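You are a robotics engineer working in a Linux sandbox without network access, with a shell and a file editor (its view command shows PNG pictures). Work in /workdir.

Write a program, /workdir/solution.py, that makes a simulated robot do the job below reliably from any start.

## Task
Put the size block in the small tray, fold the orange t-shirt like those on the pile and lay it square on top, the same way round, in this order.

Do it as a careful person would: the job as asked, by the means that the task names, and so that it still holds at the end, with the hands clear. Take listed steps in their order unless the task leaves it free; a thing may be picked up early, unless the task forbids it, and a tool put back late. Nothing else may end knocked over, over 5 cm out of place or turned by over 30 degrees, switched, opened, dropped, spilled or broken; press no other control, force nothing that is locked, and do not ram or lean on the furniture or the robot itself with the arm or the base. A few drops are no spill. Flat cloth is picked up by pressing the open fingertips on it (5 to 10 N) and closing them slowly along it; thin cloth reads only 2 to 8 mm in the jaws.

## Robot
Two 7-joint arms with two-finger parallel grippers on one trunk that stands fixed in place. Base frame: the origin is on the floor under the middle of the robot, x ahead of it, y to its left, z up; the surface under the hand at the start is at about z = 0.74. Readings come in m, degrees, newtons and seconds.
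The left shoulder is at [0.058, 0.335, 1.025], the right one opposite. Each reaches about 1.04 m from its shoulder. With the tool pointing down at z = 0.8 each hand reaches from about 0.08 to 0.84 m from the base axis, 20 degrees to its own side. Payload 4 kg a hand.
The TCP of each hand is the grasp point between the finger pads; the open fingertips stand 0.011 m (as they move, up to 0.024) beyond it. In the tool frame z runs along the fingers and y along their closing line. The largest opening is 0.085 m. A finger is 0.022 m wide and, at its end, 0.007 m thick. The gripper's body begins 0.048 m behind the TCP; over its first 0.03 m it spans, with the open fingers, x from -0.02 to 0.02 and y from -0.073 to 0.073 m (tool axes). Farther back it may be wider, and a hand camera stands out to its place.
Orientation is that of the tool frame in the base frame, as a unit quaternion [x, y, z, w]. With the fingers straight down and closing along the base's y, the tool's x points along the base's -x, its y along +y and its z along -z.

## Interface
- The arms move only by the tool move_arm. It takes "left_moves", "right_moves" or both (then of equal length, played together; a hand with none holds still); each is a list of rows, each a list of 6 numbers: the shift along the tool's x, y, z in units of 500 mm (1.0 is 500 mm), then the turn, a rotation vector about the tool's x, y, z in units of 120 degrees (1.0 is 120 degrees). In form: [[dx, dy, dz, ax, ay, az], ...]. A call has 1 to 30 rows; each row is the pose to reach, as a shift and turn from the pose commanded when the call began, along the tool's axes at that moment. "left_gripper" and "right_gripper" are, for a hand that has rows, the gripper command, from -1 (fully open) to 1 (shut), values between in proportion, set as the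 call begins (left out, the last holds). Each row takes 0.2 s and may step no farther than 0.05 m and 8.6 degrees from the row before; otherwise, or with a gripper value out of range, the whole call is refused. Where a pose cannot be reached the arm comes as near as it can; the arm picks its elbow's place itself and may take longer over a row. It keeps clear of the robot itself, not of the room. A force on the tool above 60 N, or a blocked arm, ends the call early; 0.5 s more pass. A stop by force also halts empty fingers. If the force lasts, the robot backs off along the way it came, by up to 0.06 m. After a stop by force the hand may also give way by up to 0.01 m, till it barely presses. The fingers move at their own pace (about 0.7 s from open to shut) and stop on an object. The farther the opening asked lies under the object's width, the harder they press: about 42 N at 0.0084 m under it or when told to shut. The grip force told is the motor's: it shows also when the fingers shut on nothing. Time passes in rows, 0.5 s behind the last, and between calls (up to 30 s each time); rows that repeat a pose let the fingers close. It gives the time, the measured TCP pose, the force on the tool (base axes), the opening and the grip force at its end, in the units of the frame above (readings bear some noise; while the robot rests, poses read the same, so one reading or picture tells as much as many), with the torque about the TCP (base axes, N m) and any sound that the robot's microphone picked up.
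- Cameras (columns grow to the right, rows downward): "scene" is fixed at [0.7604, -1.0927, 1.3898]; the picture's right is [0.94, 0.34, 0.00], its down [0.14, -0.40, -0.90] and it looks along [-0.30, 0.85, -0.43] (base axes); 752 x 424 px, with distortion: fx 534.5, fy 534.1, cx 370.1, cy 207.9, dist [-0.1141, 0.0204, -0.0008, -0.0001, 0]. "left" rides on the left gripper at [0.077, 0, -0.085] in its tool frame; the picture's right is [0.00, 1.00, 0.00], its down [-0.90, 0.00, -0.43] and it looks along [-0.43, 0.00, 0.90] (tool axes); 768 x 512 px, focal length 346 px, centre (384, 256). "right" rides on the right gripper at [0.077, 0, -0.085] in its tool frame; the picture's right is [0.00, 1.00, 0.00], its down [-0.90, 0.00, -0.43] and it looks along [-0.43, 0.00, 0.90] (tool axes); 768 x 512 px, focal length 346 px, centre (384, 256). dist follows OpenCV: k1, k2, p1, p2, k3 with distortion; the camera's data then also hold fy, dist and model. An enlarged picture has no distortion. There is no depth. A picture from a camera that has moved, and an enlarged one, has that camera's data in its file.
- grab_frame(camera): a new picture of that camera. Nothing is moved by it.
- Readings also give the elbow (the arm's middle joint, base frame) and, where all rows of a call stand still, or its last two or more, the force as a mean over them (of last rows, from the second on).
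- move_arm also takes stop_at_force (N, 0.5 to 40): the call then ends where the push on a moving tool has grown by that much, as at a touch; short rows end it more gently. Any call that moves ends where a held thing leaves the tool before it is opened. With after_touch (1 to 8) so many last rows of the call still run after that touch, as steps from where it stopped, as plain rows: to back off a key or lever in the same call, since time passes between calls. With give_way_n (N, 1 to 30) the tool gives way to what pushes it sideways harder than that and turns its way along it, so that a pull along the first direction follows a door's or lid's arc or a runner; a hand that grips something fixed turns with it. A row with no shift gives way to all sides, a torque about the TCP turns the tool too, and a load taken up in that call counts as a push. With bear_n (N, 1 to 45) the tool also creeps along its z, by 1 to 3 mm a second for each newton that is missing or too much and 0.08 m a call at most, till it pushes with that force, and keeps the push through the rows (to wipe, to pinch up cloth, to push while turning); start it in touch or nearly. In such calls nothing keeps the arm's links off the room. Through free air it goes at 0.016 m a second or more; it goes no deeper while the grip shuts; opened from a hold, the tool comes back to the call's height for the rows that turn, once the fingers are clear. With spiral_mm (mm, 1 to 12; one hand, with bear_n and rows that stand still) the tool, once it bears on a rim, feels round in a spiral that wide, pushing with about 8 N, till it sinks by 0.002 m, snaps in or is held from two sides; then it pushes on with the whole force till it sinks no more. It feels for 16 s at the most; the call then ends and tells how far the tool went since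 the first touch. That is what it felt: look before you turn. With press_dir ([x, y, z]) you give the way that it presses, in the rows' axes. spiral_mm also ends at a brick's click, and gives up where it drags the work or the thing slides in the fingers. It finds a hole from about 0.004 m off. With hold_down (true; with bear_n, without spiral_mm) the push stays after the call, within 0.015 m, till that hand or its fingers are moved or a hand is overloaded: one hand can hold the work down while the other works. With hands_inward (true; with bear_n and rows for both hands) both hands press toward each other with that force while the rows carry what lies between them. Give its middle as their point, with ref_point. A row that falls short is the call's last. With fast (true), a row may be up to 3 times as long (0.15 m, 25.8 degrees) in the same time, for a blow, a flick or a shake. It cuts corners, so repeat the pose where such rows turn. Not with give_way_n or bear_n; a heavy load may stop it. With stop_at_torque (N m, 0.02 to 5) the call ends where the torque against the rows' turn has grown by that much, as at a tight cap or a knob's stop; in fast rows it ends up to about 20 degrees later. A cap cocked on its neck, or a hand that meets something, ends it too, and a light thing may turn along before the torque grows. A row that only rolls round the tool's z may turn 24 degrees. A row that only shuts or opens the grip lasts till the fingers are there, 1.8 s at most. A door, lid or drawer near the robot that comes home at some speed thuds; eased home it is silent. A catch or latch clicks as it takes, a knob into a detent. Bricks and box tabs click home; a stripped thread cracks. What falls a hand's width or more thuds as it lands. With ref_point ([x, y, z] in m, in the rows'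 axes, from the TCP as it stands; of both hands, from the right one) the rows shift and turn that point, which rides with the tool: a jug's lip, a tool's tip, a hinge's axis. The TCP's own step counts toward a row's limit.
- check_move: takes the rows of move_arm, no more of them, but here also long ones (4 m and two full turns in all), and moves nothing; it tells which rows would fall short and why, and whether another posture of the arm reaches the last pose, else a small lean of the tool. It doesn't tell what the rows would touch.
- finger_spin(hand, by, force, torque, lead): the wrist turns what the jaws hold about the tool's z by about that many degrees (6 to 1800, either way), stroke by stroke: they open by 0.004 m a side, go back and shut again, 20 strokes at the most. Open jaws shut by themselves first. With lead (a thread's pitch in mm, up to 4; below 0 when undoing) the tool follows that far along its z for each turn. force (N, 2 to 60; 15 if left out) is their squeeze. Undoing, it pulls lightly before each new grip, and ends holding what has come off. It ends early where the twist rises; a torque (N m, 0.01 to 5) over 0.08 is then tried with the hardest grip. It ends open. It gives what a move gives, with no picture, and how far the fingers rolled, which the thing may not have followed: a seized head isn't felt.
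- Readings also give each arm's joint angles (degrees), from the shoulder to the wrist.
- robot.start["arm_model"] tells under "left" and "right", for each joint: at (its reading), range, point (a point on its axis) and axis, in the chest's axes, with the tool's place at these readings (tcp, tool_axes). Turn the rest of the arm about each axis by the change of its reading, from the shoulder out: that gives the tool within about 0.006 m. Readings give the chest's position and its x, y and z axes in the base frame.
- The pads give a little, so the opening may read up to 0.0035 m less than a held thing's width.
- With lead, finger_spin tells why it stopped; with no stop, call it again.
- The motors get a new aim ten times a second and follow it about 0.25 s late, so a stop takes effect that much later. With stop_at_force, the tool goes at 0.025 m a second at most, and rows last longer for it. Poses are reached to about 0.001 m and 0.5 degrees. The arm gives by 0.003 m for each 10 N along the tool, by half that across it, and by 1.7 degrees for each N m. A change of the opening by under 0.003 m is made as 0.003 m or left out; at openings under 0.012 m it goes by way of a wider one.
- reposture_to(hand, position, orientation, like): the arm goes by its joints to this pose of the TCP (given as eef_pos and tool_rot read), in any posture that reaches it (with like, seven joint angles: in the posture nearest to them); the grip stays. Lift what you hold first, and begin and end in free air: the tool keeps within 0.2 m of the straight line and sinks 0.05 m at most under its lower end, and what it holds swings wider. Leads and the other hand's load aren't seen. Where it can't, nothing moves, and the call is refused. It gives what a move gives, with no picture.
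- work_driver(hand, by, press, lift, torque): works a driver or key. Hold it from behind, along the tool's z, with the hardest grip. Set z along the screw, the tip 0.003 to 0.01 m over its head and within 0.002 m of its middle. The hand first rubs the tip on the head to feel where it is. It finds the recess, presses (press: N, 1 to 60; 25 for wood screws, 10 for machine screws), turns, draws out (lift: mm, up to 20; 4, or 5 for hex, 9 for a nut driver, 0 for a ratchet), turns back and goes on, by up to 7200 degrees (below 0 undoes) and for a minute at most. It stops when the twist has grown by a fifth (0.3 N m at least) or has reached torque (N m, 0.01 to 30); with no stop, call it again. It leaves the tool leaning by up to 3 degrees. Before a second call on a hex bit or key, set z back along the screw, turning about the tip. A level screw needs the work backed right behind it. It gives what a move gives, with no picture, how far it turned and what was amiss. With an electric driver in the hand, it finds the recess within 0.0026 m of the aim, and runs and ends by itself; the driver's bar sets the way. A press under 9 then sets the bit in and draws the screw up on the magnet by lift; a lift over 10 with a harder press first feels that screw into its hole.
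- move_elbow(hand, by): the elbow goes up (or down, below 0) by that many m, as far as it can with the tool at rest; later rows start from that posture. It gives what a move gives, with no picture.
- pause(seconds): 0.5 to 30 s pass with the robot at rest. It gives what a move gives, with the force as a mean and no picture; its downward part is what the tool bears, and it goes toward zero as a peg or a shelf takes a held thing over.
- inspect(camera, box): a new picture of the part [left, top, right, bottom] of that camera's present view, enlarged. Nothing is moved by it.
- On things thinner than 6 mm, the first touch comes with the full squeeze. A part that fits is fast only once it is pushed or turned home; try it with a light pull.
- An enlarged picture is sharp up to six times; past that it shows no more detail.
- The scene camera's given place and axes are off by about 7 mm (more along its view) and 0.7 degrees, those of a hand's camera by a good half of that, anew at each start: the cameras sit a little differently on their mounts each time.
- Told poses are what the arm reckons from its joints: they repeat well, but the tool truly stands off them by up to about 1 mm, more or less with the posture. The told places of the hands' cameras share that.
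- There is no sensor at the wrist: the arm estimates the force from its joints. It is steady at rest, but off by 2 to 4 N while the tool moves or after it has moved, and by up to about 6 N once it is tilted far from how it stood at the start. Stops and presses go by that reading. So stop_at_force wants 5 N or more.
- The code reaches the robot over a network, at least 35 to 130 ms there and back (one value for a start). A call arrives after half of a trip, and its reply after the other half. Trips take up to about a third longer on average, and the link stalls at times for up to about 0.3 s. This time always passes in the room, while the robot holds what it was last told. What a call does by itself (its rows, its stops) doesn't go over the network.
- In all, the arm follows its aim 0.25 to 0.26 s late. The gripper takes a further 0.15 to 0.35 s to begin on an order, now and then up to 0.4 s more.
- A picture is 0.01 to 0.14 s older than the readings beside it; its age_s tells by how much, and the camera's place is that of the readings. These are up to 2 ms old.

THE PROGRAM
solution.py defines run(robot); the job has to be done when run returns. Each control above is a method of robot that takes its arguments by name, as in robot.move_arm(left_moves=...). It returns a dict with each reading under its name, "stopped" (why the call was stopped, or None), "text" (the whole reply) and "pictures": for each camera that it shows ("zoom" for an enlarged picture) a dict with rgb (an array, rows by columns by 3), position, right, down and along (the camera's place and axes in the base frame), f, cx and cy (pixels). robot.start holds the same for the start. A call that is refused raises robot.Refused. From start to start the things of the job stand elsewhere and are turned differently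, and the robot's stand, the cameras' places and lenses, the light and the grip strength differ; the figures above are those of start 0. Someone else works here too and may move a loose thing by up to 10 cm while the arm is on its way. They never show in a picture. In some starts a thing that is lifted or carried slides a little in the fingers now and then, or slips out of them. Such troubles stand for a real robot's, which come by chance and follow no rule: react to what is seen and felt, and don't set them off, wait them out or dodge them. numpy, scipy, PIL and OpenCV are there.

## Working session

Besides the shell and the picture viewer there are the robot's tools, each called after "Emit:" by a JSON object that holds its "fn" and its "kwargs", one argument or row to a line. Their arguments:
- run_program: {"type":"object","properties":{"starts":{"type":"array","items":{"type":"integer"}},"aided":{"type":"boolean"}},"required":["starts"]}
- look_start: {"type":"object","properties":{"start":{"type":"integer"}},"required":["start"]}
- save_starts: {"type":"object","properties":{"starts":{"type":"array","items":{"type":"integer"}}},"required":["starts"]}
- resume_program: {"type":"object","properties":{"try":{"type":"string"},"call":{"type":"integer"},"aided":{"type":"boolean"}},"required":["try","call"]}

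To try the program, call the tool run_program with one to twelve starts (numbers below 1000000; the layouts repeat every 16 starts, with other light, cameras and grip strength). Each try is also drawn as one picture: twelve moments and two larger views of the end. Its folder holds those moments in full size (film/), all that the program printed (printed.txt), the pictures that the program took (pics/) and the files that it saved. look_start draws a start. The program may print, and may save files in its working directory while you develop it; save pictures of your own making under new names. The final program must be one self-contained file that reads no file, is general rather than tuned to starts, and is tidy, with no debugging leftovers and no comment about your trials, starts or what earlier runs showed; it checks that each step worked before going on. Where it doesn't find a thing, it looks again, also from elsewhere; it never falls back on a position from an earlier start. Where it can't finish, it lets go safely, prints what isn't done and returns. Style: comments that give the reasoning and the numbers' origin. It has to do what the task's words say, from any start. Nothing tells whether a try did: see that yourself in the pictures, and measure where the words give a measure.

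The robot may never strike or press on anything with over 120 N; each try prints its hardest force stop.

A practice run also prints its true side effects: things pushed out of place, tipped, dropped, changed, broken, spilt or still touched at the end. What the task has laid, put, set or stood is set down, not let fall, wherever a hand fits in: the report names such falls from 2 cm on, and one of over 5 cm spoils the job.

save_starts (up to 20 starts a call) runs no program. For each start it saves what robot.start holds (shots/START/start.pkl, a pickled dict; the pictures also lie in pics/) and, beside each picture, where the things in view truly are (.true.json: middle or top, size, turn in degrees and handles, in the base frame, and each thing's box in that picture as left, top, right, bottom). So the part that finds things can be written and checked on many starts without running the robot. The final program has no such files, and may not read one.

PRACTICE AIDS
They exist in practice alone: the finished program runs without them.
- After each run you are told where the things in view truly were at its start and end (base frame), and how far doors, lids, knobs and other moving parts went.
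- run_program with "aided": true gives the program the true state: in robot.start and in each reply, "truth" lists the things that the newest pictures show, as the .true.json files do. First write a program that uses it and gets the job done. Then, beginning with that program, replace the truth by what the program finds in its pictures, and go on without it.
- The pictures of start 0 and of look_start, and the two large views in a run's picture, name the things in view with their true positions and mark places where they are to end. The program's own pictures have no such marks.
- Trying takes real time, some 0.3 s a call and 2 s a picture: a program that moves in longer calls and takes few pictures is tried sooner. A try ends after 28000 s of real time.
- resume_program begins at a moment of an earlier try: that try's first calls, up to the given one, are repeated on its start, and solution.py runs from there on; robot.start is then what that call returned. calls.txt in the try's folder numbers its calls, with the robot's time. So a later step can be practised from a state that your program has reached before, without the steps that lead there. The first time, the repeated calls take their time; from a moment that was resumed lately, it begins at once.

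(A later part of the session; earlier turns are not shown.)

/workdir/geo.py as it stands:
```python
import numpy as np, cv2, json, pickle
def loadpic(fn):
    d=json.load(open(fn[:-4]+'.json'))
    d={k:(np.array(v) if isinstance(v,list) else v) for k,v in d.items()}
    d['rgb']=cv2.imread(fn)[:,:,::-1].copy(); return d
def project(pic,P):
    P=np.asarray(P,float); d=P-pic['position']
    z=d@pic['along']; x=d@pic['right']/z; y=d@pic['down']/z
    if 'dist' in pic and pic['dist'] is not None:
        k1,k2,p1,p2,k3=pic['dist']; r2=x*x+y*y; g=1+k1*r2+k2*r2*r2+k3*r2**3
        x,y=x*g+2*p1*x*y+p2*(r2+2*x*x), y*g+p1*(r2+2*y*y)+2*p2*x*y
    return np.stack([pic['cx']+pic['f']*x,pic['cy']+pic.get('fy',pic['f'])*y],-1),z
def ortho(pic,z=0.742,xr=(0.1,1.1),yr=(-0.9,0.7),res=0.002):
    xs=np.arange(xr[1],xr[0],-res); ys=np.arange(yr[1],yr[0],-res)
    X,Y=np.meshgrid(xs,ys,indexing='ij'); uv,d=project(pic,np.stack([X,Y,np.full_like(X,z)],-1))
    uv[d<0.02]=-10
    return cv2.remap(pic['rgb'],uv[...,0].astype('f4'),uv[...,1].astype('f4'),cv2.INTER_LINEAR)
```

```bash
cd /workdir; cat parts/20_sight.py; cat parts/00_trace.py
```

```text
# ---------------------------------------------------------------- sight

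# Pictures are laid onto a map of the table with 2 mm cells, about a pixel from the survey height.
# It covers all that the arms can reach.
CELL = 0.002
MAP_CORNER = np.array([1.12, 0.8])
GRID = MAP_CORNER - CELL * np.moveaxis(np.indices((520, 900)), 0, -1)


def cells(xy):
    """(column, row) in the map."""
    return ((MAP_CORNER - np.asarray(xy, float)) / CELL)[..., ::-1]


def sample(layer, xy):
    return ndimage.map_coordinates(layer, np.moveaxis(cells(xy), -1, 0)[::-1], order=1, mode='nearest')


def filled(polygon):
    corners = np.round(cells(polygon) * 8).astype(np.int32)
    return cv2.fillPoly(np.zeros(GRID.shape[:2], np.uint8), [corners], 1, shift=3) > 0


def hull(points):
    return cv2.convexHull(np.asarray(points, np.float32))[:, 0].astype(float)


def outside(mask):
    """Distance to the mask's outline, below 0 inside."""
    out, within = (cv2.distanceTransform(m.astype(np.uint8), cv2.DIST_L2, 5).clip(0, 999) for m in (~mask, mask))
    return (out - within - 0.5 * np.sign(out - within)) * CELL


def grown(mask, by):
    return outside(mask) < by


def area(mask):
    return np.count_nonzero(mask) * CELL ** 2


def largest(mask, least):
    """The largest patch of the mask, its holes filled; None if it covers under `least` m^2."""
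    labels, count = ndimage.label(mask)
    if count:
        patch = labels == 1 + np.bincount(labels.ravel())[1:].argmax()
        if area(patch) >= least:
            return ndimage.binary_fill_holes(patch)
    return None


def outline(mask):
    found = cv2.findContours(mask.astype(np.uint8), cv2.RETR_EXTERNAL, cv2.CHAIN_APPROX_NONE)[0]
    return MAP_CORNER - CELL * max(found, key=len)[:, 0, ::-1]


class Box:
    """A rectangle seen from above; half holds its half sizes along and across its bearing."""

    def __init__(self, centre, angle, half=(0, 0)):
        self.centre, self.angle, self.half = np.array(centre, float), float(angle), np.array(half, float)
        self.axes = np.array([way(angle), way(angle + 90)])

    @classmethod
    def fit(cls, mask):
        """The rectangle that most of the outline lies on, with its bearing along the longer side."""
        points = outline(mask)
        centre, size, angle = cv2.minAreaRect(points.astype(np.float32))
        best = optimize.least_squares(lambda q: cls(q[:2], q[2] * 500, q[3:]).distance(points),
                                      [*centre, angle / 500, size[0] / 2, size[1] / 2], loss='cauchy', f_scale=0.003).x
        box = cls(best[:2], best[2] * 500, best[3:] + CELL / 2)
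        return box if box.half[0] >= box.half[1] else box.facing(box.angle + 90)

    def facing(self, angle):
        """The same rectangle, with that one of its four bearings which is nearest to the angle."""
        quarters = round(wrap(angle - self.angle) / 90)
        return Box(self.centre, wrap(self.angle + 90 * quarters), self.half[::-1] if quarters % 2 else self.half)

    def point(self, along, aside=0.0):
        return self.place([along, aside])

    def place(self, local):
        return self.centre + np.asarray(local) @ self.axes

    def local(self, xy):
        return (np.asarray(xy) - self.centre) @ self.axes.T

    def corners(self, margin=0.0):
        return self.centre + np.array([[1, 1], [1, -1], [-1, -1], [-1, 1]]) * (self.half + margin) @ self.axes

    def distance(self, xy):
        return (np.abs(self.local(xy)) - self.half).max(-1)


class View:
    """One picture of a hand's camera, split into layers that are above 0 where their colour shows."""

    def __init__(self, picture, jaws, grey=None, mount=np.zeros(6)):
        """mount: how the camera is shifted and turned from its told place, in its own axes."""
        told = np.array([picture['right'], picture['down'], picture['along']], float)
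        self.eye = picture['position'] + mount[:3] @ told
        self.axes = Rotation.from_rotvec(mount[3:]).as_matrix().T @ told
        lens = np.array([[picture['f'], 0, picture['cx']], [0, picture['f'], picture['cy']], [0, 0, 1]], float)
        self.projection = lens @ self.axes
        rgb = cv2.GaussianBlur(np.asarray(picture['rgb'])[..., :3].astype(np.float32), (0, 0), 0.7) + 1
        rows, columns = np.indices(rgb.shape[:2])
        down, aside = (rows - picture['cy']) / picture['f'], np.abs(columns - picture['cx']) / picture['f']
        # The fingers fill the lower part of the picture; wide open, they leave a gap in the middle.
        clear = (down < 0.12) | (aside < 0.27) & (down < 0.55) if jaws > 0.08 else down < 0.07
        # The table is grey, so its colour tells the camera's cast.
        if grey is None:
            pale = (down < 0.07) & (aside < 0.5) & (rgb.min(-1) > 0.65 * rgb.max(-1))
            grey = np.median(rgb[pale], axis=0) if pale.any() else np.full(3, 128, np.float32)
        self.grey = grey
        r, g, b = np.moveaxis(rgb / grey, -1, 0)
        warm, red = (r - b) / (r + b), (r - g) / (r + g)
        # The cloth reads warm 0.48 and red 0.28, the table 0, floor and wall warm 0.1 and more.
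        # Each threshold lies half way, where the edge between two colours is.
        orange = np.minimum(red / 0.15, warm / 0.24) - 1
        # The print's green is 1.15 times the red of the cloth around it, the table's only 0.75 times.
        cloth = (orange > 0).astype(np.float32)
        around = (cv2.blur(r * cloth, (31, 31)) + 0.01) / (cv2.blur(cloth, (31, 31)) + 0.001)
        self.layers = {
            'clear': clear - 0.5,
            'orange': orange,
            'yellow': np.minimum(warm - 0.14, g - b - 0.58 * (r - b)),
            'blue': -warm - 0.14,
            'white': g - 0.93 * around,
            'bare': np.minimum(0.055 - np.abs(cv2.blur(warm, (3, 3))), g - 0.35)}

    def plan(self, layer, height):
        """Where on the map the layer shows, if it lies that high above the table."""
        ground = np.column_stack([[0, -CELL, 0], [-CELL, 0, 0], at(MAP_CORNER, height) - self.eye])
        return cv2.warpPerspective(self.layers[layer].astype(np.float32), self.projection @ ground, GRID.shape[1::-1],
                                   flags=cv2.INTER_LINEAR | cv2.WARP_INVERSE_MAP, borderValue=-1) > 0

    def shadow(self, points, top, height):
        """The part of the map at that height which an upright prism hides from this camera."""
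        spread = (self.eye[2] - TABLE - height) / (self.eye[2] - TABLE - top)
        return filled(hull(np.vstack([points, self.eye[:2] + spread * (points - self.eye[:2])])))


def merged(views, layer, height, hidden=None):
    """What the views show of a layer. Two cameras disagree by some mm; their outlines are averaged."""
    seen = [v.plan('clear', height) for v in views]
    if hidden is not None:
        seen = [s & ~v.shadow(*hidden, height) for s, v in zip(seen, views)]
    masks = [v.plan(layer, height) & s for s, v in zip(seen, views)]
    anywhere = np.any(masks, axis=0)
    return sum(outside(np.where(s, m, anywhere)) for s, m in zip(seen, masks)) < 0


def mount_error(sightings):
    """The shift and turn of a camera on its mount that make its rays to one mark meet; None if they don't.

    sightings: (view, the point on its ray where the mark seemed to be). Rays are trusted to 0.7 mm;
    the mount is off by about 3 mm and 0.3 degrees about each axis.
    """
    def misses(q):
        turn = Rotation.from_rotvec(q[3:6]).as_matrix()
        return np.concatenate([np.cross(v.axes @ (q[6:] - v.eye) - q[:3], turn @ v.axes @ unit(seen - v.eye))
                               for v, seen in sightings])

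    start = np.r_[np.zeros(6), np.mean([seen for _, seen in sightings], axis=0)]
    best = optimize.least_squares(lambda q: np.r_[misses(q) / 0.0007, q[:3] / 0.003, q[3:6] / 0.005], start,
                                  loss='soft_l1', f_scale=2, x_scale=0.001).x
    log('mount', best[:3] * 1000, np.degrees(best[3:6]), best[6:], 1000 * np.linalg.norm(misses(best).reshape(-1, 3), axis=1))
    return best[:6] if np.abs(misses(best)).max() < 0.004 else None


def table_top(views):
    """The table, whose edges run along the base's axes: scanned outward from under the hands."""
    seen = np.sum([v.plan('clear', 0) for v in views], axis=0)
    top = np.sum([v.plan('clear', 0) & (v.plan('bare', 0) | v.plan('orange', 0) | v.plan('blue', 0)) for v in views], axis=0)
    middle = np.mean([v.eye[:2] for v in views], axis=0) + [0.08, -0.1]
    column, row = cells(middle).astype(int)

    def run(share, start):
        off = np.flatnonzero(np.r_[True, share < 0.6, True]) - 1
        return off[off < start].max() + 0.5, off[off > start].min() - 0.5

    columns = slice(column - 175, column + 175)
    ends = run(top[:, columns].sum(1) / seen[:, columns].sum(1).clip(1), row)
    rows = slice(int(ends[0]), int(ends[1]))
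    far, near = MAP_CORNER[0] - CELL * np.array(ends)
    left, right = MAP_CORNER[1] - CELL * np.array(run(top[rows].sum(0) / seen[rows].sum(0).clip(1), column))
    return Box([(far + near) / 2, (left + right) / 2], 0, [(far - near) / 2, (left - right) / 2])
import time as _time, sys as _sys
_T0=_time.time(); _LOG=[]
def log(*a):
    if not _LOG: _LOG.append(open('log.txt','w'))
    print(*a,file=_LOG[0],flush=True)
def swivel(s,h):
    R=Rotation.from_quat(s[h+'_tool_rot']).as_matrix(); w=unit(np.array(s[h+'_eef_pos'])-WRIST*R[:,2]-SHOULDER[h]); e=np.array(s[h+'_elbow'])-SHOULDER[h]
    up=unit(UP-w[2]*w); return SIDE[h]*np.degrees(np.arctan2(e@np.cross(up,w),e@up))
def trace(A,tag):
    s=A.state
    extra=[l[l.find('(row'):] if '(row' in l else l for l in s['text'].split('\n') if 'short' in l or 'sound' in l or 'heard' in l]
    log('   %5.1f w%4.0f %s'%(s['clock'],_time.time()-_T0,tag),s['stopped'] or '',*['|%s %.3f %.3f %.3f F%s w%.1f q%s s%.0f'%(h[0],*s[h+'_eef_pos'],s[h+'_force'][2],1000*s[h+'_width'],','.join('%.0f'%q for q in s[h+'_joint angles']),swivel(s,h)) for h in ('left','right')],*extra)
def truth(A,name='orange t-shirt'):
    for t in A.state.get('truth',[]):
        if t['name']==name: return t
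def snap(A,size=0.42):
    c=A.robot.start.get('pictures',{}).get('scene')
    if not c: return
    d=(A.pos('left')+A.pos('right'))/2; d[2]=(d[2]+0.76)/2; d=d-c['position']; z=d@c['along']
    u,v,r=c['cx']+c['f']*(d@c['right'])/z,c['cy']+c['f']*(d@c['down'])/z,c['f']*size/z/1.5
    try: A.robot.inspect(camera='scene',box=[int(max(u-r,0)),int(max(v-0.8*r,0)),int(min(u+r,751)),int(min(v+0.8*r,423))])
    except A.robot.Refused as e: log('snap',e)
def end_views(job):
    if job.pile_print is None: return
    A=job.arms; A.move({'left':[job.stand_by('left')]})
    for aside in (0.06,-0.06,0): A.move({'right':[camera_pose(job.pile.centre+[-0.03,aside],0.45,0,20)]},jaws={'right':OPEN},rest=1); job.view('right')
    for head in (-60,60): A.move({'right':[camera_pose(job.pile.centre-0.28*way(head),0.3,head,60)]},rest=1); job.view('right')
```

```bash
cd /workdir; cat parts/40_bench.py
```

```text
# ---------------------------------------------------------------- the table and the hard things on it

RIM = 0.016  # Height of the tray.
BLOCK = 0.018  # Thickness of the block.
LANE = 0.30  # Half the shirt's span over the sleeves, and 3 cm to spare.


def camera_pose(xy, height, head=0.0, lean=22.0):
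    """The TCP's pose that puts the hand's camera above xy."""
    R = frame(head, lean)
    return at(xy, height) - R @ CAMERA, R


class Bench:
    """Looks at the table, and handles the block and the tray."""

    def __init__(self, robot):
        self.arms = Arms(robot)
        self.grey, self.mount = {}, dict.fromkeys(HANDS, np.zeros(6))
        self.table = self.pile = self.pile_top = self.pile_print = self.tray_home = None
        self.tray_aside = False

    @property
    def near(self):
        return self.table.centre[0] - self.table.half[0]

    @property
    def lane(self):
        """y of the line along which the shirt is worked: as near to the pile as the sleeves allow."""
        return self.pile.corners()[:, 1].max() + LANE

    def view(self, hand):
        self.arms.call('grab_frame', camera=hand)
        view = View(self.arms.state['pictures'][hand], self.arms.width(hand), self.grey.get(hand), self.mount[hand])
        self.grey[hand] = view.grey
        return view

    def overhead(self, poses):
        """Takes both hands up to those poses, with the fingers opened out of the cameras' sight."""
        self.arms.rise(HANDS)
        # Turning a hand on its way up would draw the elbow inward.
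        if any(self.arms.pos(h)[2] < TABLE + 0.3 and apart(self.arms.rot(h), poses[h][1]) > 45 for h in HANDS):
            self.arms.move({h: [(poses[h][0] + [0, 0.04 * SIDE[h], -0.1], None)] for h in HANDS})
        self.arms.move({h: [poses[h]] for h in HANDS}, jaws=dict.fromkeys(HANDS, OPEN), rest=1)

    def survey(self, y, ahead=0.2):
        """Both cameras look down from either side of y, so far ahead of the table's near edge."""
        self.overhead({h: camera_pose([self.near + ahead, y + 0.14 * SIDE[h]], 0.58) for h in HANDS})
        return [self.view(h) for h in HANDS]

    def stand_by(self, hand):
        """The pose in which a hand leaves the table to the other."""
        return np.array([0.38, 0.58 * SIDE[hand], 1.2]), frame(0, 10)

    def let_go(self):
        """Sets whatever the hands hold down on the free middle of the table, and lifts them clear."""
        arms = self.arms
        held = [h for h in HANDS if arms.holds(h)]
        if len(held) == 1:
            free = OTHER[held[0]]
            arms.hold([free], jaws=JAWS)
            arms.rise([free])
            arms.move({free: [self.stand_by(free)]})
        if held:
            middle = np.mean([arms.pos(h)[:2] for h in held], axis=0)
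            shift = np.array([self.near + 0.2, self.lane if self.pile_print is not None else self.table.centre[1]]) - middle
            # What is still on the table is let go where it is.
            if max(arms.pos(h)[2] for h in held) > TABLE + 0.06:
                arms.move({h: [(at(arms.pos(h)[:2] + shift, z), None) for z in (max(arms.pos(h)[2] - TABLE, 0.15), 0.1)] for h in held}, speed=0.2)
                arms.move({h: [(at(arms.pos(h), 0.024), None)] for h in held}, speed=0.05, stop_at_force=6)
            arms.hold(held, jaws=min(OPEN, max(arms.width(h) for h in held) + 0.02))
        arms.rise(HANDS)

    def recover(self, trouble):
        """Tells what went wrong, and frees the hands for another try."""
        log('trouble', trouble)
        print('Trying again: %s.' % trouble)
        self.let_go()

    def sweep(self, first):
        """Surveys from more and more places, for as long as the caller goes on looking."""
        for aside, ahead in ((first, 0.2), (-first, 0.2), (first, 0.1), (0.0, 0.3), (1.5 * first, 0.3), (-first, 0.1)):
            yield self.survey(self.table.centre[1] + aside, ahead)

    def get_ready(self):
        """Brings both arms into a posture from which the wrists can turn both ways, and measures the table."""
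        arms = self.arms
        poses = {h: camera_pose([0.45, 0.17 * SIDE[h]], 0.62, 0, 20) for h in HANDS}
        arms.move({h: [(np.array([0.42, 0.28 * SIDE[h], 1.2]), None)] for h in HANDS})
        for hand in HANDS:
            arms.repose(hand, *poses[hand])
        views = []
        for lean in (18, 40):
            arms.move({h: [camera_pose([0.45, 0.17 * SIDE[h]], 0.62, 0, lean)] for h in HANDS},
                      jaws=dict.fromkeys(HANDS, OPEN), rest=1)
            views += [self.view(h) for h in HANDS]
        self.table = table_top(views)
        log('table', self.table.centre - self.table.half, self.table.centre + self.table.half)
        if self.table.half.min() < 0.25:
            raise Trouble('the table was not made out')

    def tray_in(self, views):
        blue = largest(merged(views, 'blue', RIM) & self.above_table(0), 0.002)
        tray = blue is not None and Box.fit(filled(hull(GRID[blue])))
        whole = tray and np.any([v.plan('clear', RIM) for v in views], axis=0)[grown(blue, 0.004)].all()
        return tray if whole and 0.035 < tray.half.min() and tray.half.max() < 0.07 else None

    def above_table(self, height):
        """The part of the map where something that high is seen against the table, not the floor or the wall."""
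        return filled(self.table.corners(-0.004 - 0.9 * height))

    def block_in(self, views, height):
        yellow = largest(merged(views, 'yellow', height) & self.above_table(height), 0.0006)
        block = yellow is not None and Box.fit(filled(hull(GRID[yellow])))
        return block if block and block.half.max() < 0.04 else None

    def find_tray(self):
        for views in self.sweep(0.25):
            tray = self.tray_in(views)
            if tray:
                return tray
        raise Trouble('the tray was not found')

    def find_block(self):
        """The block's top and its height: the one at which both cameras see yellow in the same place."""
        heights = np.arange(0.01, 0.14, 0.005)
        for views in self.sweep(0.25 if self.pile else -0.2):
            shared = [area(views[0].plan('yellow', h) & views[1].plan('yellow', h) & self.above_table(h)) for h in heights]
            height = heights[np.argmax(shared)]
            block = max(shared) > 0.0005 and self.block_in(views, height)
            if block:
                return block, height
        raise Trouble('the block was not found')

    def close_look(self, hand, xy, height, head, find):
        """Looks at a thing from 0.26 m above, and follows it until it lies where the last look put it."""
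        def look(distance):
            # The thing is kept 15 degrees above the picture's middle: half way from the fingers to the upper border.
            poses = [camera_pose(xy - distance * np.tan(np.radians(lean - 10)) * way(head), height + distance, head, lean)
                     for lean in (15, 5, 25, 35, 45)]
            self.arms.move({hand: [min(poses, key=lambda pose: max(strain(hand, *pose), 0))]}, speed=0.22 if self.arms.holds(hand) else 0.5, rest=1)
            return find([self.view(hand)])

        for _ in range(4):
            box = look(0.26)
            log('  close look', xy, box and (box.centre, box.angle, box.half))
            if box and np.linalg.norm(box.centre - xy) < 0.02:
                return box
            box = box or look(0.45)
            if not box:
                break
            xy = box.centre
        raise Trouble('a thing is no longer where it was seen')

    def pick_block(self, block, height, lean):
        """Takes the block by two sides with the right hand. Returns the height of what it lay on."""
        arms, hand = self.arms, 'right'
        radial = block.facing(bearing(block.centre - SHOULDER[hand][:2])).angle
        head = next((a for a in (radial, radial + 90, radial - 90) if HEADS[0] <= -a <= HEADS[1]
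                     and strain(hand, at(block.centre, height), frame(a, lean)) <= 0), radial)
        arms.move({'left': [self.stand_by('left')], hand: [camera_pose(block.centre, height + 0.3, head, lean)]},
                  jaws={hand: OPEN})
        block = self.close_look(hand, block.centre, height, head, lambda v: self.block_in(v, height)).facing(head)
        # The leaning fingertips reach ahead of the TCP; they are to close on the block's middle.
        xy, R = block.point(-0.014 * np.sin(np.radians(lean))), frame(block.angle, lean)
        span = 2 * block.half[1]
        arms.move({hand: [(at(xy, height + 0.04), R)]}, speed=0.2, jaws={hand: span + 0.025})
        arms.move({hand: [(at(xy, max(height - 0.03, 0.012)), R)]}, speed=0.05, stop_at_force=5)
        felt = arms.pos(hand)[2] - TABLE
        arms.move({hand: [(at(xy, felt + 0.007), R)]}, speed=0.05)
        arms.hold([hand], jaws=0.0)
        carry(arms, {hand: [(at(xy, max(felt, 0.09) + 0.06), R)]}, speed=0.15)
        if arms.width(hand) < 0.012:
            raise Trouble('the block is not in the fingers')
        return felt - 0.019

    def set_block(self, tray, lean):
        """Sets the block down in the tray, lengthwise where the arm's reach allows it."""
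        arms, hand = self.arms, 'right'
        held = arms.width(hand)

        def best_head(tray):
            radial = bearing(tray.centre - SHOULDER[hand][:2])
            heads = [a for a in radial + np.arange(-50, 50, 2.5) if strain(hand, at(tray.centre, 0.025), frame(a, lean)) <= 0]
            return min(heads or [radial], key=lambda a: abs(wrap(a - tray.angle, 90)) + 0.1 * abs(wrap(a - tray.angle - 90, 180)))

        # The way over passes 4 cm above the heap.
        head = best_head(tray)
        carry(arms, {hand: [(at(tray.centre - 0.11 * way(head), 0.15), frame(head, lean))]}, speed=0.22, soft=True)
        tray = self.close_look(hand, tray.centre, 0.04, head, self.tray_in)
        head = best_head(tray)
        xy, R = tray.centre - 0.014 * np.sin(np.radians(lean)) * way(head), frame(head, lean)
        carry(arms, {hand: [(at(xy, 0.13), R), (at(xy, 0.05), R)]}, speed=0.2)
        arms.move({hand: [(at(xy, 0.012), R)]}, speed=0.05, stop_at_force=5)
        release(arms, [hand], held + 0.011)
        return tray

    def block_to_tray(self):
        for _ in range(5):
            try:
                tray = self.find_tray()
                block, height = self.find_block()
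                log('tray', tray.centre, tray.angle, tray.half, 'block', block.centre, block.angle, block.half, height)
                if height < 0.045 and tray.distance(block.corners()).max() < 0.005:
                    return block
                # The block stays level, so it is picked with the lean that the far tray will need.
                radial = bearing(tray.centre - SHOULDER['right'][:2])
                lean = min([s[1] + 5 for s in stances('right', tray.centre, [radial], least=20)] + [55])
                ground = self.pick_block(block, height, lean)
                if self.pile is None:
                    self.pile, self.pile_top = block, ground
                self.set_block(tray, lean)
            except Trouble as trouble:
                self.recover(trouble)
        raise Trouble('the block is not in the tray')

    def look_down(self, xy, height):
        """The right camera's view from above xy, with the left hand out of its way."""
        self.overhead({'right': camera_pose(xy, height, 0, 16), 'left': camera_pose([0.5, max(xy[1] + 0.35, 0.12)], 0.58)})
        return self.view('right')

    def measure_pile(self):
        """The top shirt's rectangle, with its bearing toward the collar.

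        From right above, the lower shirts hide behind the top one. The print lies toward the folded end.
        """
        centre, middle = self.pile.centre, self.pile_top - 0.012
        for ahead, height in ((-0.05, 0.5), (-0.05, 0.5), (-0.1, 0.55), (-0.03, 0.48)):
            view = self.look_down(centre + [ahead, 0], height)
            orange = view.plan('orange', middle) & view.plan('clear', middle)
            whole = ndimage.binary_fill_holes(orange)
            # Shrinking by 4 cm parts the pile from cloth that touches it.
            core = largest(grown(whole, -0.04) & (np.linalg.norm(GRID - centre, axis=-1) < 0.15), 0.01)
            if core is None:
                continue
            pile = Box.fit(whole & grown(core, 0.052))
            marks = GRID[view.plan('white', self.pile_top) & (pile.distance(GRID) < -0.02)]
            moved, centre = np.linalg.norm(pile.centre - centre), pile.centre
            log('pile', pile.centre, pile.angle, pile.half, len(marks), marks.mean(0) if len(marks) else 0, self.pile_top)
            if moved < 0.04 and len(marks) > 50:
                # The rounded edges stand out by some mm beyond the rectangle that most of the outline lies on.
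                self.pile = Box(pile.centre, pile.angle, pile.half + 0.004).facing(bearing(pile.centre - marks.mean(0)))
                self.pile_print = marks.mean(0)
                return
        raise Trouble('the pile was not made out')

    def feel_pile(self):
        """Finds the pile's height by touching its middle."""
        arms, xy, R = self.arms, self.pile.centre, frame(0, 20)
        arms.move({'right': [(at(xy, 0.14), R)]}, jaws={'right': JAWS})
        arms.move({'right': [(at(xy, 0.04), R)]}, speed=0.05, stop_at_force=5)
        log('felt', self.pile_top, arms.pos('right')[2] - TABLE - TIPS)
        self.pile_top = arms.pos('right')[2] - TABLE - TIPS
        arms.rise(['right'], 0.25)

    def calibrate(self, block):
        """Finds how the cameras sit on their mounts: the left looks at the block from several sides, the right at the print."""
        marks = {'left': (block.centre, BLOCK + 0.004, 'yellow'), 'right': (self.pile_print, self.pile_top, 'white')}
        sightings = {h: [] for h in HANDS}
        for head, height, offset in ((0, 0.22, (-0.04, 0)), (85, 0.22, (0, -0.04)), (85, 0.46, (-0.18, -0.1)), (0, 0.46, (-0.2, -0.17)),
                                     (0, 0.46, (-0.12, 0.17)), (-85, 0.46, (-0.18, 0.1)), (-85, 0.22, (0, 0.04))):
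            self.arms.move({h: [camera_pose(np.maximum(xy + offset, [min(xy[0] - 0.04, 0.36), -1]), z + height, head, 20)]
                            for h, (xy, z, _) in marks.items()}, rest=2)
            for hand, (xy, z, layer) in marks.items():
                view = self.view(hand)
                spots = view.plan(layer, z) & (np.linalg.norm(GRID - xy, axis=-1) < 0.075)
                if area(spots) > 0.0008:
                    spots = filled(hull(GRID[spots]))
                    if view.plan('clear', z)[grown(spots, 0.004)].all():
                        sightings[hand].append((view, at(GRID[spots].mean(0), z)))
        for hand in HANDS:
            error = mount_error(sightings[hand]) if len(sightings[hand]) >= 4 else None
            if error is not None:
                self.mount[hand] = error

    def slide_tray(self, tray, goal):
        """The left hand takes the tray by a wall, beside the block, and slides it to the goal (a Box)."""
        arms, hand = self.arms, 'left'
        arms.rise(HANDS)
        head = bearing(tray.centre - SHOULDER[hand][:2]) / 2
        arms.move({hand: [camera_pose(tray.centre, 0.4, head, 15)], 'right': [self.stand_by('right')]}, jaws={hand: OPEN})
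        tray = self.close_look(hand, tray.centre, RIM, head, self.tray_in)
        block = self.block_in([self.view(hand)], BLOCK + 0.004)
        if not block or tray.distance(block.centre) > 0:
            raise Trouble('the block is not in the tray')
        turn, options = wrap(goal.angle - tray.angle, 180), []
        for quarter in range(4):
            here = tray.facing(tray.angle + 90 * quarter)
            there = Box(goal.centre, here.angle + turn, here.half)
            for side, along in itertools.product((-1, 1), (-1, -0.5, 0, 0.5, 1)):
                # The finger is 22 mm wide and stays 12 mm from the corner; the wall is 3 mm thick.
                spot = along * (here.half[0] - 0.028), side * (here.half[1] - 0.002)
                finger = [here.point(spot[0] + a, spot[1] - side * 0.016) for a in (-0.012, 0, 0.012)]
                leans = [s[1] for box in (here, there) for s in stances(hand, box.point(*spot), [box.angle], least=10)]
                if len(leans) == 2:
                    room = min(block.distance(finger).min(), 0.012)
                    options.append((room - 0.0002 * max(leans) - 0.001 * abs(along), here, there, spot, max(leans)))
        if not options:
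            raise Trouble('the tray is out of reach')
        _, here, there, spot, lean = max(options, key=lambda o: o[0])
        log('  tray grip', _, here.angle, spot, lean, turn)
        spot = spot[0] - TIPS * np.sin(np.radians(lean)) * 0.7, spot[1]
        R, grip = frame(here.angle, lean), TIPS + 0.008
        arms.move({hand: [(at(here.point(*spot), 0.11), R), (at(here.point(*spot), grip + 0.022), R)]}, speed=0.2, jaws={hand: 0.018})
        arms.move({hand: [(at(here.point(*spot), grip), R)]}, speed=0.05, stop_at_force=5)
        if arms.pos(hand)[2] - TABLE < grip + 0.005:
            arms.hold([hand], jaws=0.0)
            if arms.width(hand) > 0.0007:
                arms.move({hand: [(at(there.point(*spot), grip + 0.001), frame(there.angle, lean))]}, speed=0.12, soft=True)
        release(arms, [hand], 0.016)

    def bring_tray(self, goal):
        for _ in range(4):
            tray = self.find_tray()
            log('tray', tray.centre, tray.angle, 'goal', goal.centre, goal.angle)
            if np.linalg.norm(tray.centre - goal.centre) < 0.018 and abs(wrap(tray.angle - goal.angle, 180)) < 12:
                return
            self.slide_tray(tray, goal)
        raise Trouble('the tray could not be slid')

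    def make_room(self):
        """Slides the tray out of the place where the shirt will be spread, by as little as will do."""
        tray = self.find_tray()
        square = Box(tray.centre, 90 * round(tray.angle / 90), tray.half)
        x, y = GRID[..., 0] - self.near, GRID[..., 1] - self.lane
        free = outside((y < 0.21) | (y < LANE - 0.01) & (x < 0.33))
        spots = GRID[::5, ::5].reshape(-1, 2)
        corners = spots[:, None] + square.corners() - tray.centre
        # It stays 1.5 cm inside the table's edges, and leaves the hand 6 cm to the wall.
        fits = (self.table.distance(corners).max(1) < -0.015) & (corners[..., 0].max(1) < self.near + 2 * self.table.half[0] - 0.06)
        room = np.minimum(sample(free, corners).min(1), 0.025)
        best = np.argmax(np.where(fits, room - 0.04 * np.linalg.norm(spots - tray.centre, axis=1), -9))
        log('lane', self.lane, 'room now', sample(free, tray.corners()).min(), 'then', room[best], spots[best])
        if sample(free, tray.corners()).min() < min(0.005, room[best] - 0.01):
            self.tray_home, self.tray_aside = self.tray_home or tray, True
            self.bring_tray(Box(spots[best], square.angle, tray.half))

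    def restore_tray(self, cloth=None):
        """Slides the tray back, unless points of the cloth are in the way; it may stop 2.5 cm short of its place for them."""
        for short in (0.0, 0.012, 0.025):
            if self.tray_aside:
                goal = Box(self.tray_home.centre + [0, short], self.tray_home.angle, self.tray_home.half)
                if cloth is None or goal.distance(cloth).min() > 0.008:
                    self.bring_tray(goal)
                    self.tray_aside = False
```

```bash
cd /workdir; cat hm.py; cat smoke.py; grep -h "SHIRT" runs/031_*/log.txt | cut -c1-110 | awk '$9<0.004' | head -80; nproc
```

```text
import sys,re,ast
from mk import *
from geo import loadpic
import solution as S
from t5 import folder
np.set_printoptions(precision=3,suppress=True,linewidth=200)
for d in sys.argv[1:]:
    M=marks(d); F=folder(d); P=F.pile.facing(0); line=''
    for i,(l,a,b) in enumerate(M):
        if l.startswith('SHIRT'):
            am=float(re.search(r'amiss (\S+)',l)[1])
            nxt=M[i+1][0] if i+1<len(M) else ''
            if nxt.startswith('side') or nxt.startswith('SMOOTH'):
                sh=F.shirt_in([S.View(loadpic(f),0.085) for f in (a,b) if f]); pose,_=sh.spread(); lo=pose.local(sh.edge)
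                w=[[int(1000*(s*lo[np.abs(lo[:,0]-x)<0.008,1]).max(initial=0)) for x in (0.3,0.38,0.43,0.465)] for s in (1,-1)]
                t=ast.literal_eval(l[l.index('truth')+6:]); tc=pose.local(np.array(t)[:2,:2])
                print(d[-3:],nxt[:4],'amiss %.4f'%am,w,'true',(tc*1000).round().astype(int).tolist())
        if l.startswith('END'):
            t=ast.literal_eval(l[l.index('{'):]); o=P.local(np.array(t['own_corners'])[:,:2]); print('        END hem',(o[:2]*1000).round().astype(int).tolist())
        if l.startswith('BUNDLE'): print('        ',re.search(r'fit.*fill \S+',l)[0])
"""runs the whole program on the dry robot with recorded pictures (025_start106), to catch Python errors"""
import sys,glob,inspect
from dry import *
from solution import *
from geo import loadpic
np.set_printoptions(precision=3,suppress=True)
d='runs/025_start106'
S.log=lambda *a: None if str(a[0]).startswith('   ') else print(*a)
Q={'get_ready':[8,9,11,12],'pick_block':[25],'set_block':[35],'block_to_tray':[14,15,18,19,45,46,50,51],'measure_pile':[53,90],'calibrate':[57,58,61,63,66,67,71,72,76,77,81,82,87,88],
 'slide_tray':[103,104],'make_room':[95,96,98,99,119,120],'restore_tray':[119,120,95,96],'lay_by_trail':[138],'spread_out':[123,124,157,158,178,179,198,199],'fold_side':[198,199,215,216,215,216,229,230],
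 'lies_square':[272],'end_views':[272],'take_off_pile':[245,246],'fold_collar':[229,230],'find_bundle':[245,246],'three_views':[272],'fold_onto_pile':[229,230]}
N=dict.fromkeys(Q,0)
class R(Dry):
    def grab_frame(s,camera):
        fn=next(f.function for f in inspect.stack(0) if f.function in Q); q=Q[fn]; i=N[fn]; N[fn]+=1
        if i>=len(q): tail=q[-2:] if len(q)>1 and fn!='measure_pile' else q[-1:]; n=tail[(i-len(q))%len(tail)]
        else: n=q[i]
        f=glob.glob(f'{d}/pics/{n:03d}_*.png')[0]
        if camera not in f: print('!! wanted',fn,camera,f)
        st=s.state(''); st['pictures']={camera:loadpic(f)}; st[camera+'_width']=0.085; return st
    def state(s,text):
        st=Dry.state(s,text)
        for h in HANDS: st[h+'_width']=0.04
        return st
D=R({h:POSTURE for h in HANDS}); D.shorts=[]
for a in sys.argv[1:]: exec(a)
S.run(D); print('shorts',D.shorts)
SHIRT area 0.152 front 0 wing 0.0055 amiss 0.0014 pose [0.332 0.061] 6.1 span 0.223 -0.201 truth [[0.789, 0.28
SHIRT area 0.161 front 0 wing 0.0034 amiss 0.0016 pose [0.32  0.084] 0.8 span 0.214 -0.27 truth [[0.789, 0.28,
SHIRT area 0.157 front 0 wing 0.0047 amiss 0.0015 pose [ 0.534 -0.145] 83.9 span 0.217 -0.243 truth [[0.423, 0
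SHIRT area 0.160 front 0 wing 0.0048 amiss 0.0000 pose [0.317 0.095] -2.7 span 0.228 -0.239 truth [[0.794, 0.2
SHIRT area 0.153 front 1165 wing 0.0060 amiss 0.0022 pose [0.589 0.149] -83.0 span 0.205 -0.226 truth [[0.466,
SHIRT area 0.158 front 0 wing 0.0061 amiss 0.0021 pose [ 0.363 -0.093] -0.9 span 0.205 -0.244 truth [[0.837, 0
SHIRT area 0.161 front 0 wing 0.0055 amiss 0.0000 pose [ 0.371 -0.088] 0.9 span 0.201 -0.246 truth [[0.838, 0.
SHIRT area 0.167 front 0 wing 0.0034 amiss 0.0000 pose [ 0.367 -0.095] 2.2 span 0.25 -0.243 truth [[0.838, 0.0
SHIRT area 0.147 front 0 wing 0.0062 amiss 0.0020 pose [0.335 0.167] -10.2 span 0.197 -0.203 truth [[0.803, 0.
SHIRT area 0.151 front 0 wing 0.0066 amiss 0.0008 pose [0.311 0.088] 6.6 span 0.202 -0.199 truth [[0.764, 0.29
SHIRT area 0.163 front 0 wing 0.0042 amiss 0.0008 pose [0.309 0.099] 4.6 span 0.233 -0.26 truth [[0.764, 0.293
SHIRT area 0.157 front 0 wing 0.0048 amiss 0.0004 pose [ 0.437 -0.006] -4.8 span 0.206 -0.218 truth [[0.914, 0
SHIRT area 0.163 front 0 wing 0.0041 amiss 0.0005 pose [ 0.435 -0.007] -4.9 span 0.208 -0.263 truth [[0.914, 0
SHIRT area 0.163 front 0 wing 0.0051 amiss 0.0000 pose [ 0.663 -0.277] 84.4 span 0.244 -0.222 truth [[0.553, 0
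SHIRT area 0.167 front 0 wing 0.0058 amiss 0.0000 pose [ 0.424 -0.02 ] -3.7 span 0.239 -0.23 truth [[0.904, 0.
SHIRT area 0.169 front 0 wing 0.0032 amiss 0.0000 pose [ 0.424 -0.019] -4.0 span 0.238 -0.255 truth [[0.904, 0
SHIRT area 0.165 front 0 wing 0.0028 amiss 0.0000 pose [0.653 0.219] -82.6 span 0.255 -0.215 truth [[0.89, -0.
SHIRT area 0.168 front 0 wing 0.0049 amiss 0.0000 pose [ 0.426 -0.029] 1.0 span 0.227 -0.229 truth [[0.908, 0.
SHIRT area 0.147 front 0 wing 0.0068 amiss 0.0019 pose [0.272 0.042] -9.6 span 0.201 -0.207 truth [[0.742, 0.1
SHIRT area 0.162 front 0 wing 0.0034 amiss 0.0014 pose [0.256 0.016] -2.7 span 0.267 -0.249 truth [[0.742, 0.1
SHIRT area 0.154 front 0 wing 0.0044 amiss 0.0008 pose [ 0.279 -0.099] -5.1 span 0.214 -0.213 truth [[0.763, 0
SHIRT area 0.161 front 0 wing 0.0036 amiss 0.0008 pose [ 0.278 -0.094] -6.3 span 0.211 -0.265 truth [[0.763, 0
SHIRT area 0.162 front 0 wing 0.0031 amiss 0.0004 pose [ 0.516 -0.366] 87.0 span 0.272 -0.217 truth [[0.394, 0
SHIRT area 0.163 front 0 wing 0.0052 amiss 0.0000 pose [ 0.274 -0.102] -1.4 span 0.25 -0.217 truth [[0.753, 0.
SHIRT area 0.150 front 0 wing 0.0066 amiss 0.0001 pose [ 0.282 -0.111] 3.1 span 0.172 -0.206 truth [[0.749, 0.
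SHIRT area 0.161 front 0 wing 0.0037 amiss 0.0000 pose [ 0.281 -0.104] 2.0 span 0.237 -0.221 truth [[0.75, 0.0
SHIRT area 0.166 front 0 wing 0.0037 amiss 0.0001 pose [ 0.28  -0.103] 1.5 span 0.238 -0.27 truth [[0.75, 0.07
SHIRT area 0.153 front 0 wing 0.0051 amiss 0.0011 pose [ 0.271 -0.011] 3.7 span 0.225 -0.205 truth [[0.725, 0.
SHIRT area 0.152 front 0 wing 0.0069 amiss 0.0012 pose [0.238 0.124] -4.2 span 0.206 -0.221 truth [[0.707, 0.2
SHIRT area 0.159 front 0 wing 0.0050 amiss 0.0002 pose [ 0.263 -0.012] 3.2 span 0.213 -0.21 truth [[0.731, 0.1
SHIRT area 0.167 front 0 wing 0.0029 amiss 0.0004 pose [ 0.261 -0.009] 2.2 span 0.212 -0.272 truth [[0.731, 0.
SHIRT area 0.172 front 0 wing 0.0029 amiss 0.0004 pose [ 0.26 -0.01] 2.6 span 0.261 -0.272 truth [[0.731, 0.16
SHIRT area 0.156 front 1292 wing 0.0059 amiss 0.0011 pose [0.595 0.328] -82.6 span 0.221 -0.221 truth [[0.497,
SHIRT area 0.161 front 0 wing 0.0057 amiss 0.0006 pose [ 0.621 -0.185] 90.2 span 0.237 -0.197 truth [[0.473, 0
SHIRT area 0.166 front 0 wing 0.0058 amiss 0.0001 pose [0.378 0.085] -0.8 span 0.237 -0.205 truth [[0.853, 0.2
SHIRT area 0.158 front 0 wing 0.0053 amiss 0.0002 pose [0.377 0.056] 2.4 span 0.235 -0.207 truth [[0.829, 0.23
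SHIRT area 0.152 front 0 wing 0.0053 amiss 0.0018 pose [0.428 0.042] -3.3 span 0.21 -0.241 truth [[0.887, 0.18
SHIRT area 0.159 front 0 wing 0.0042 amiss 0.0025 pose [0.423 0.019] 3.8 span 0.265 -0.237 truth [[0.887, 0.18
SHIRT area 0.166 front 0 wing 0.0051 amiss 0.0002 pose [0.424 0.022] 0.2 span 0.235 -0.249 truth [[0.898, 0.19
SHIRT area 0.148 front 0 wing 0.0046 amiss 0.0017 pose [0.428 0.033] 0.5 span 0.181 -0.227 truth [[0.864, 0.16
SHIRT area 0.156 front 0 wing 0.0040 amiss 0.0015 pose [0.428 0.044] -1.1 span 0.241 -0.233 truth [[0.864, 0.1
SHIRT area 0.152 front 0 wing 0.0065 amiss 0.0018 pose [0.427 0.037] -4.0 span 0.196 -0.235 truth [[0.908, 0.1
SHIRT area 0.159 front 0 wing 0.0061 amiss 0.0020 pose [0.427 0.032] -3.3 span 0.253 -0.233 truth [[0.908, 0.1
SHIRT area 0.155 front 0 wing 0.0064 amiss 0.0011 pose [0.428 0.052] -1.9 span 0.196 -0.23 truth [[0.882, 0.19
SHIRT area 0.163 front 0 wing 0.0059 amiss 0.0011 pose [0.428 0.048] -1.2 span 0.247 -0.227 truth [[0.882, 0.1
SHIRT area 0.155 front 1212 wing 0.0054 amiss 0.0012 pose [0.493 0.269] -84.8 span 0.225 -0.22 truth [[0.373, 
SHIRT area 0.157 front 0 wing 0.0054 amiss 0.0011 pose [ 0.511 -0.247] 88.6 span 0.227 -0.229 truth [[0.361, 0
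SHIRT area 0.161 front 0 wing 0.0042 amiss 0.0009 pose [0.264 0.031] -2.2 span 0.253 -0.223 truth [[0.741, 0.1
SHIRT area 0.151 front 0 wing 0.0054 amiss 0.0008 pose [0.431 0.059] -3.1 span 0.222 -0.213 truth [[0.887, 0.1
SHIRT area 0.153 front 0 wing 0.0058 amiss 0.0025 pose [ 0.4   -0.086] 9.7 span 0.226 -0.233 truth [[0.837, 0.
SHIRT area 0.163 front 0 wing 0.0035 amiss 0.0000 pose [0.424 0.07 ] -3.9 span 0.204 -0.251 truth [[0.908, 0.1
SHIRT area 0.170 front 0 wing 0.0023 amiss 0.0000 pose [0.422 0.071] -3.8 span 0.261 -0.252 truth [[0.908, 0.1
SHIRT area 0.157 front 0 wing 0.0047 amiss 0.0012 pose [ 0.334 -0.033] -5.5 span 0.233 -0.219 truth [[0.795, 0
SHIRT area 0.154 front 0 wing 0.0037 amiss 0.0020 pose [ 0.304 -0.063] 2.0 span 0.211 -0.246 truth [[0.756, 0.
SHIRT area 0.154 front 0 wing 0.0045 amiss 0.0021 pose [ 0.31 -0.07] 4.4 span 0.22 -0.24 truth [[0.745, 0.13, 
SHIRT area 0.157 front 0 wing 0.0033 amiss 0.0018 pose [ 0.312 -0.047] 0.4 span 0.22 -0.258 truth [[0.76, 0.12
2
```

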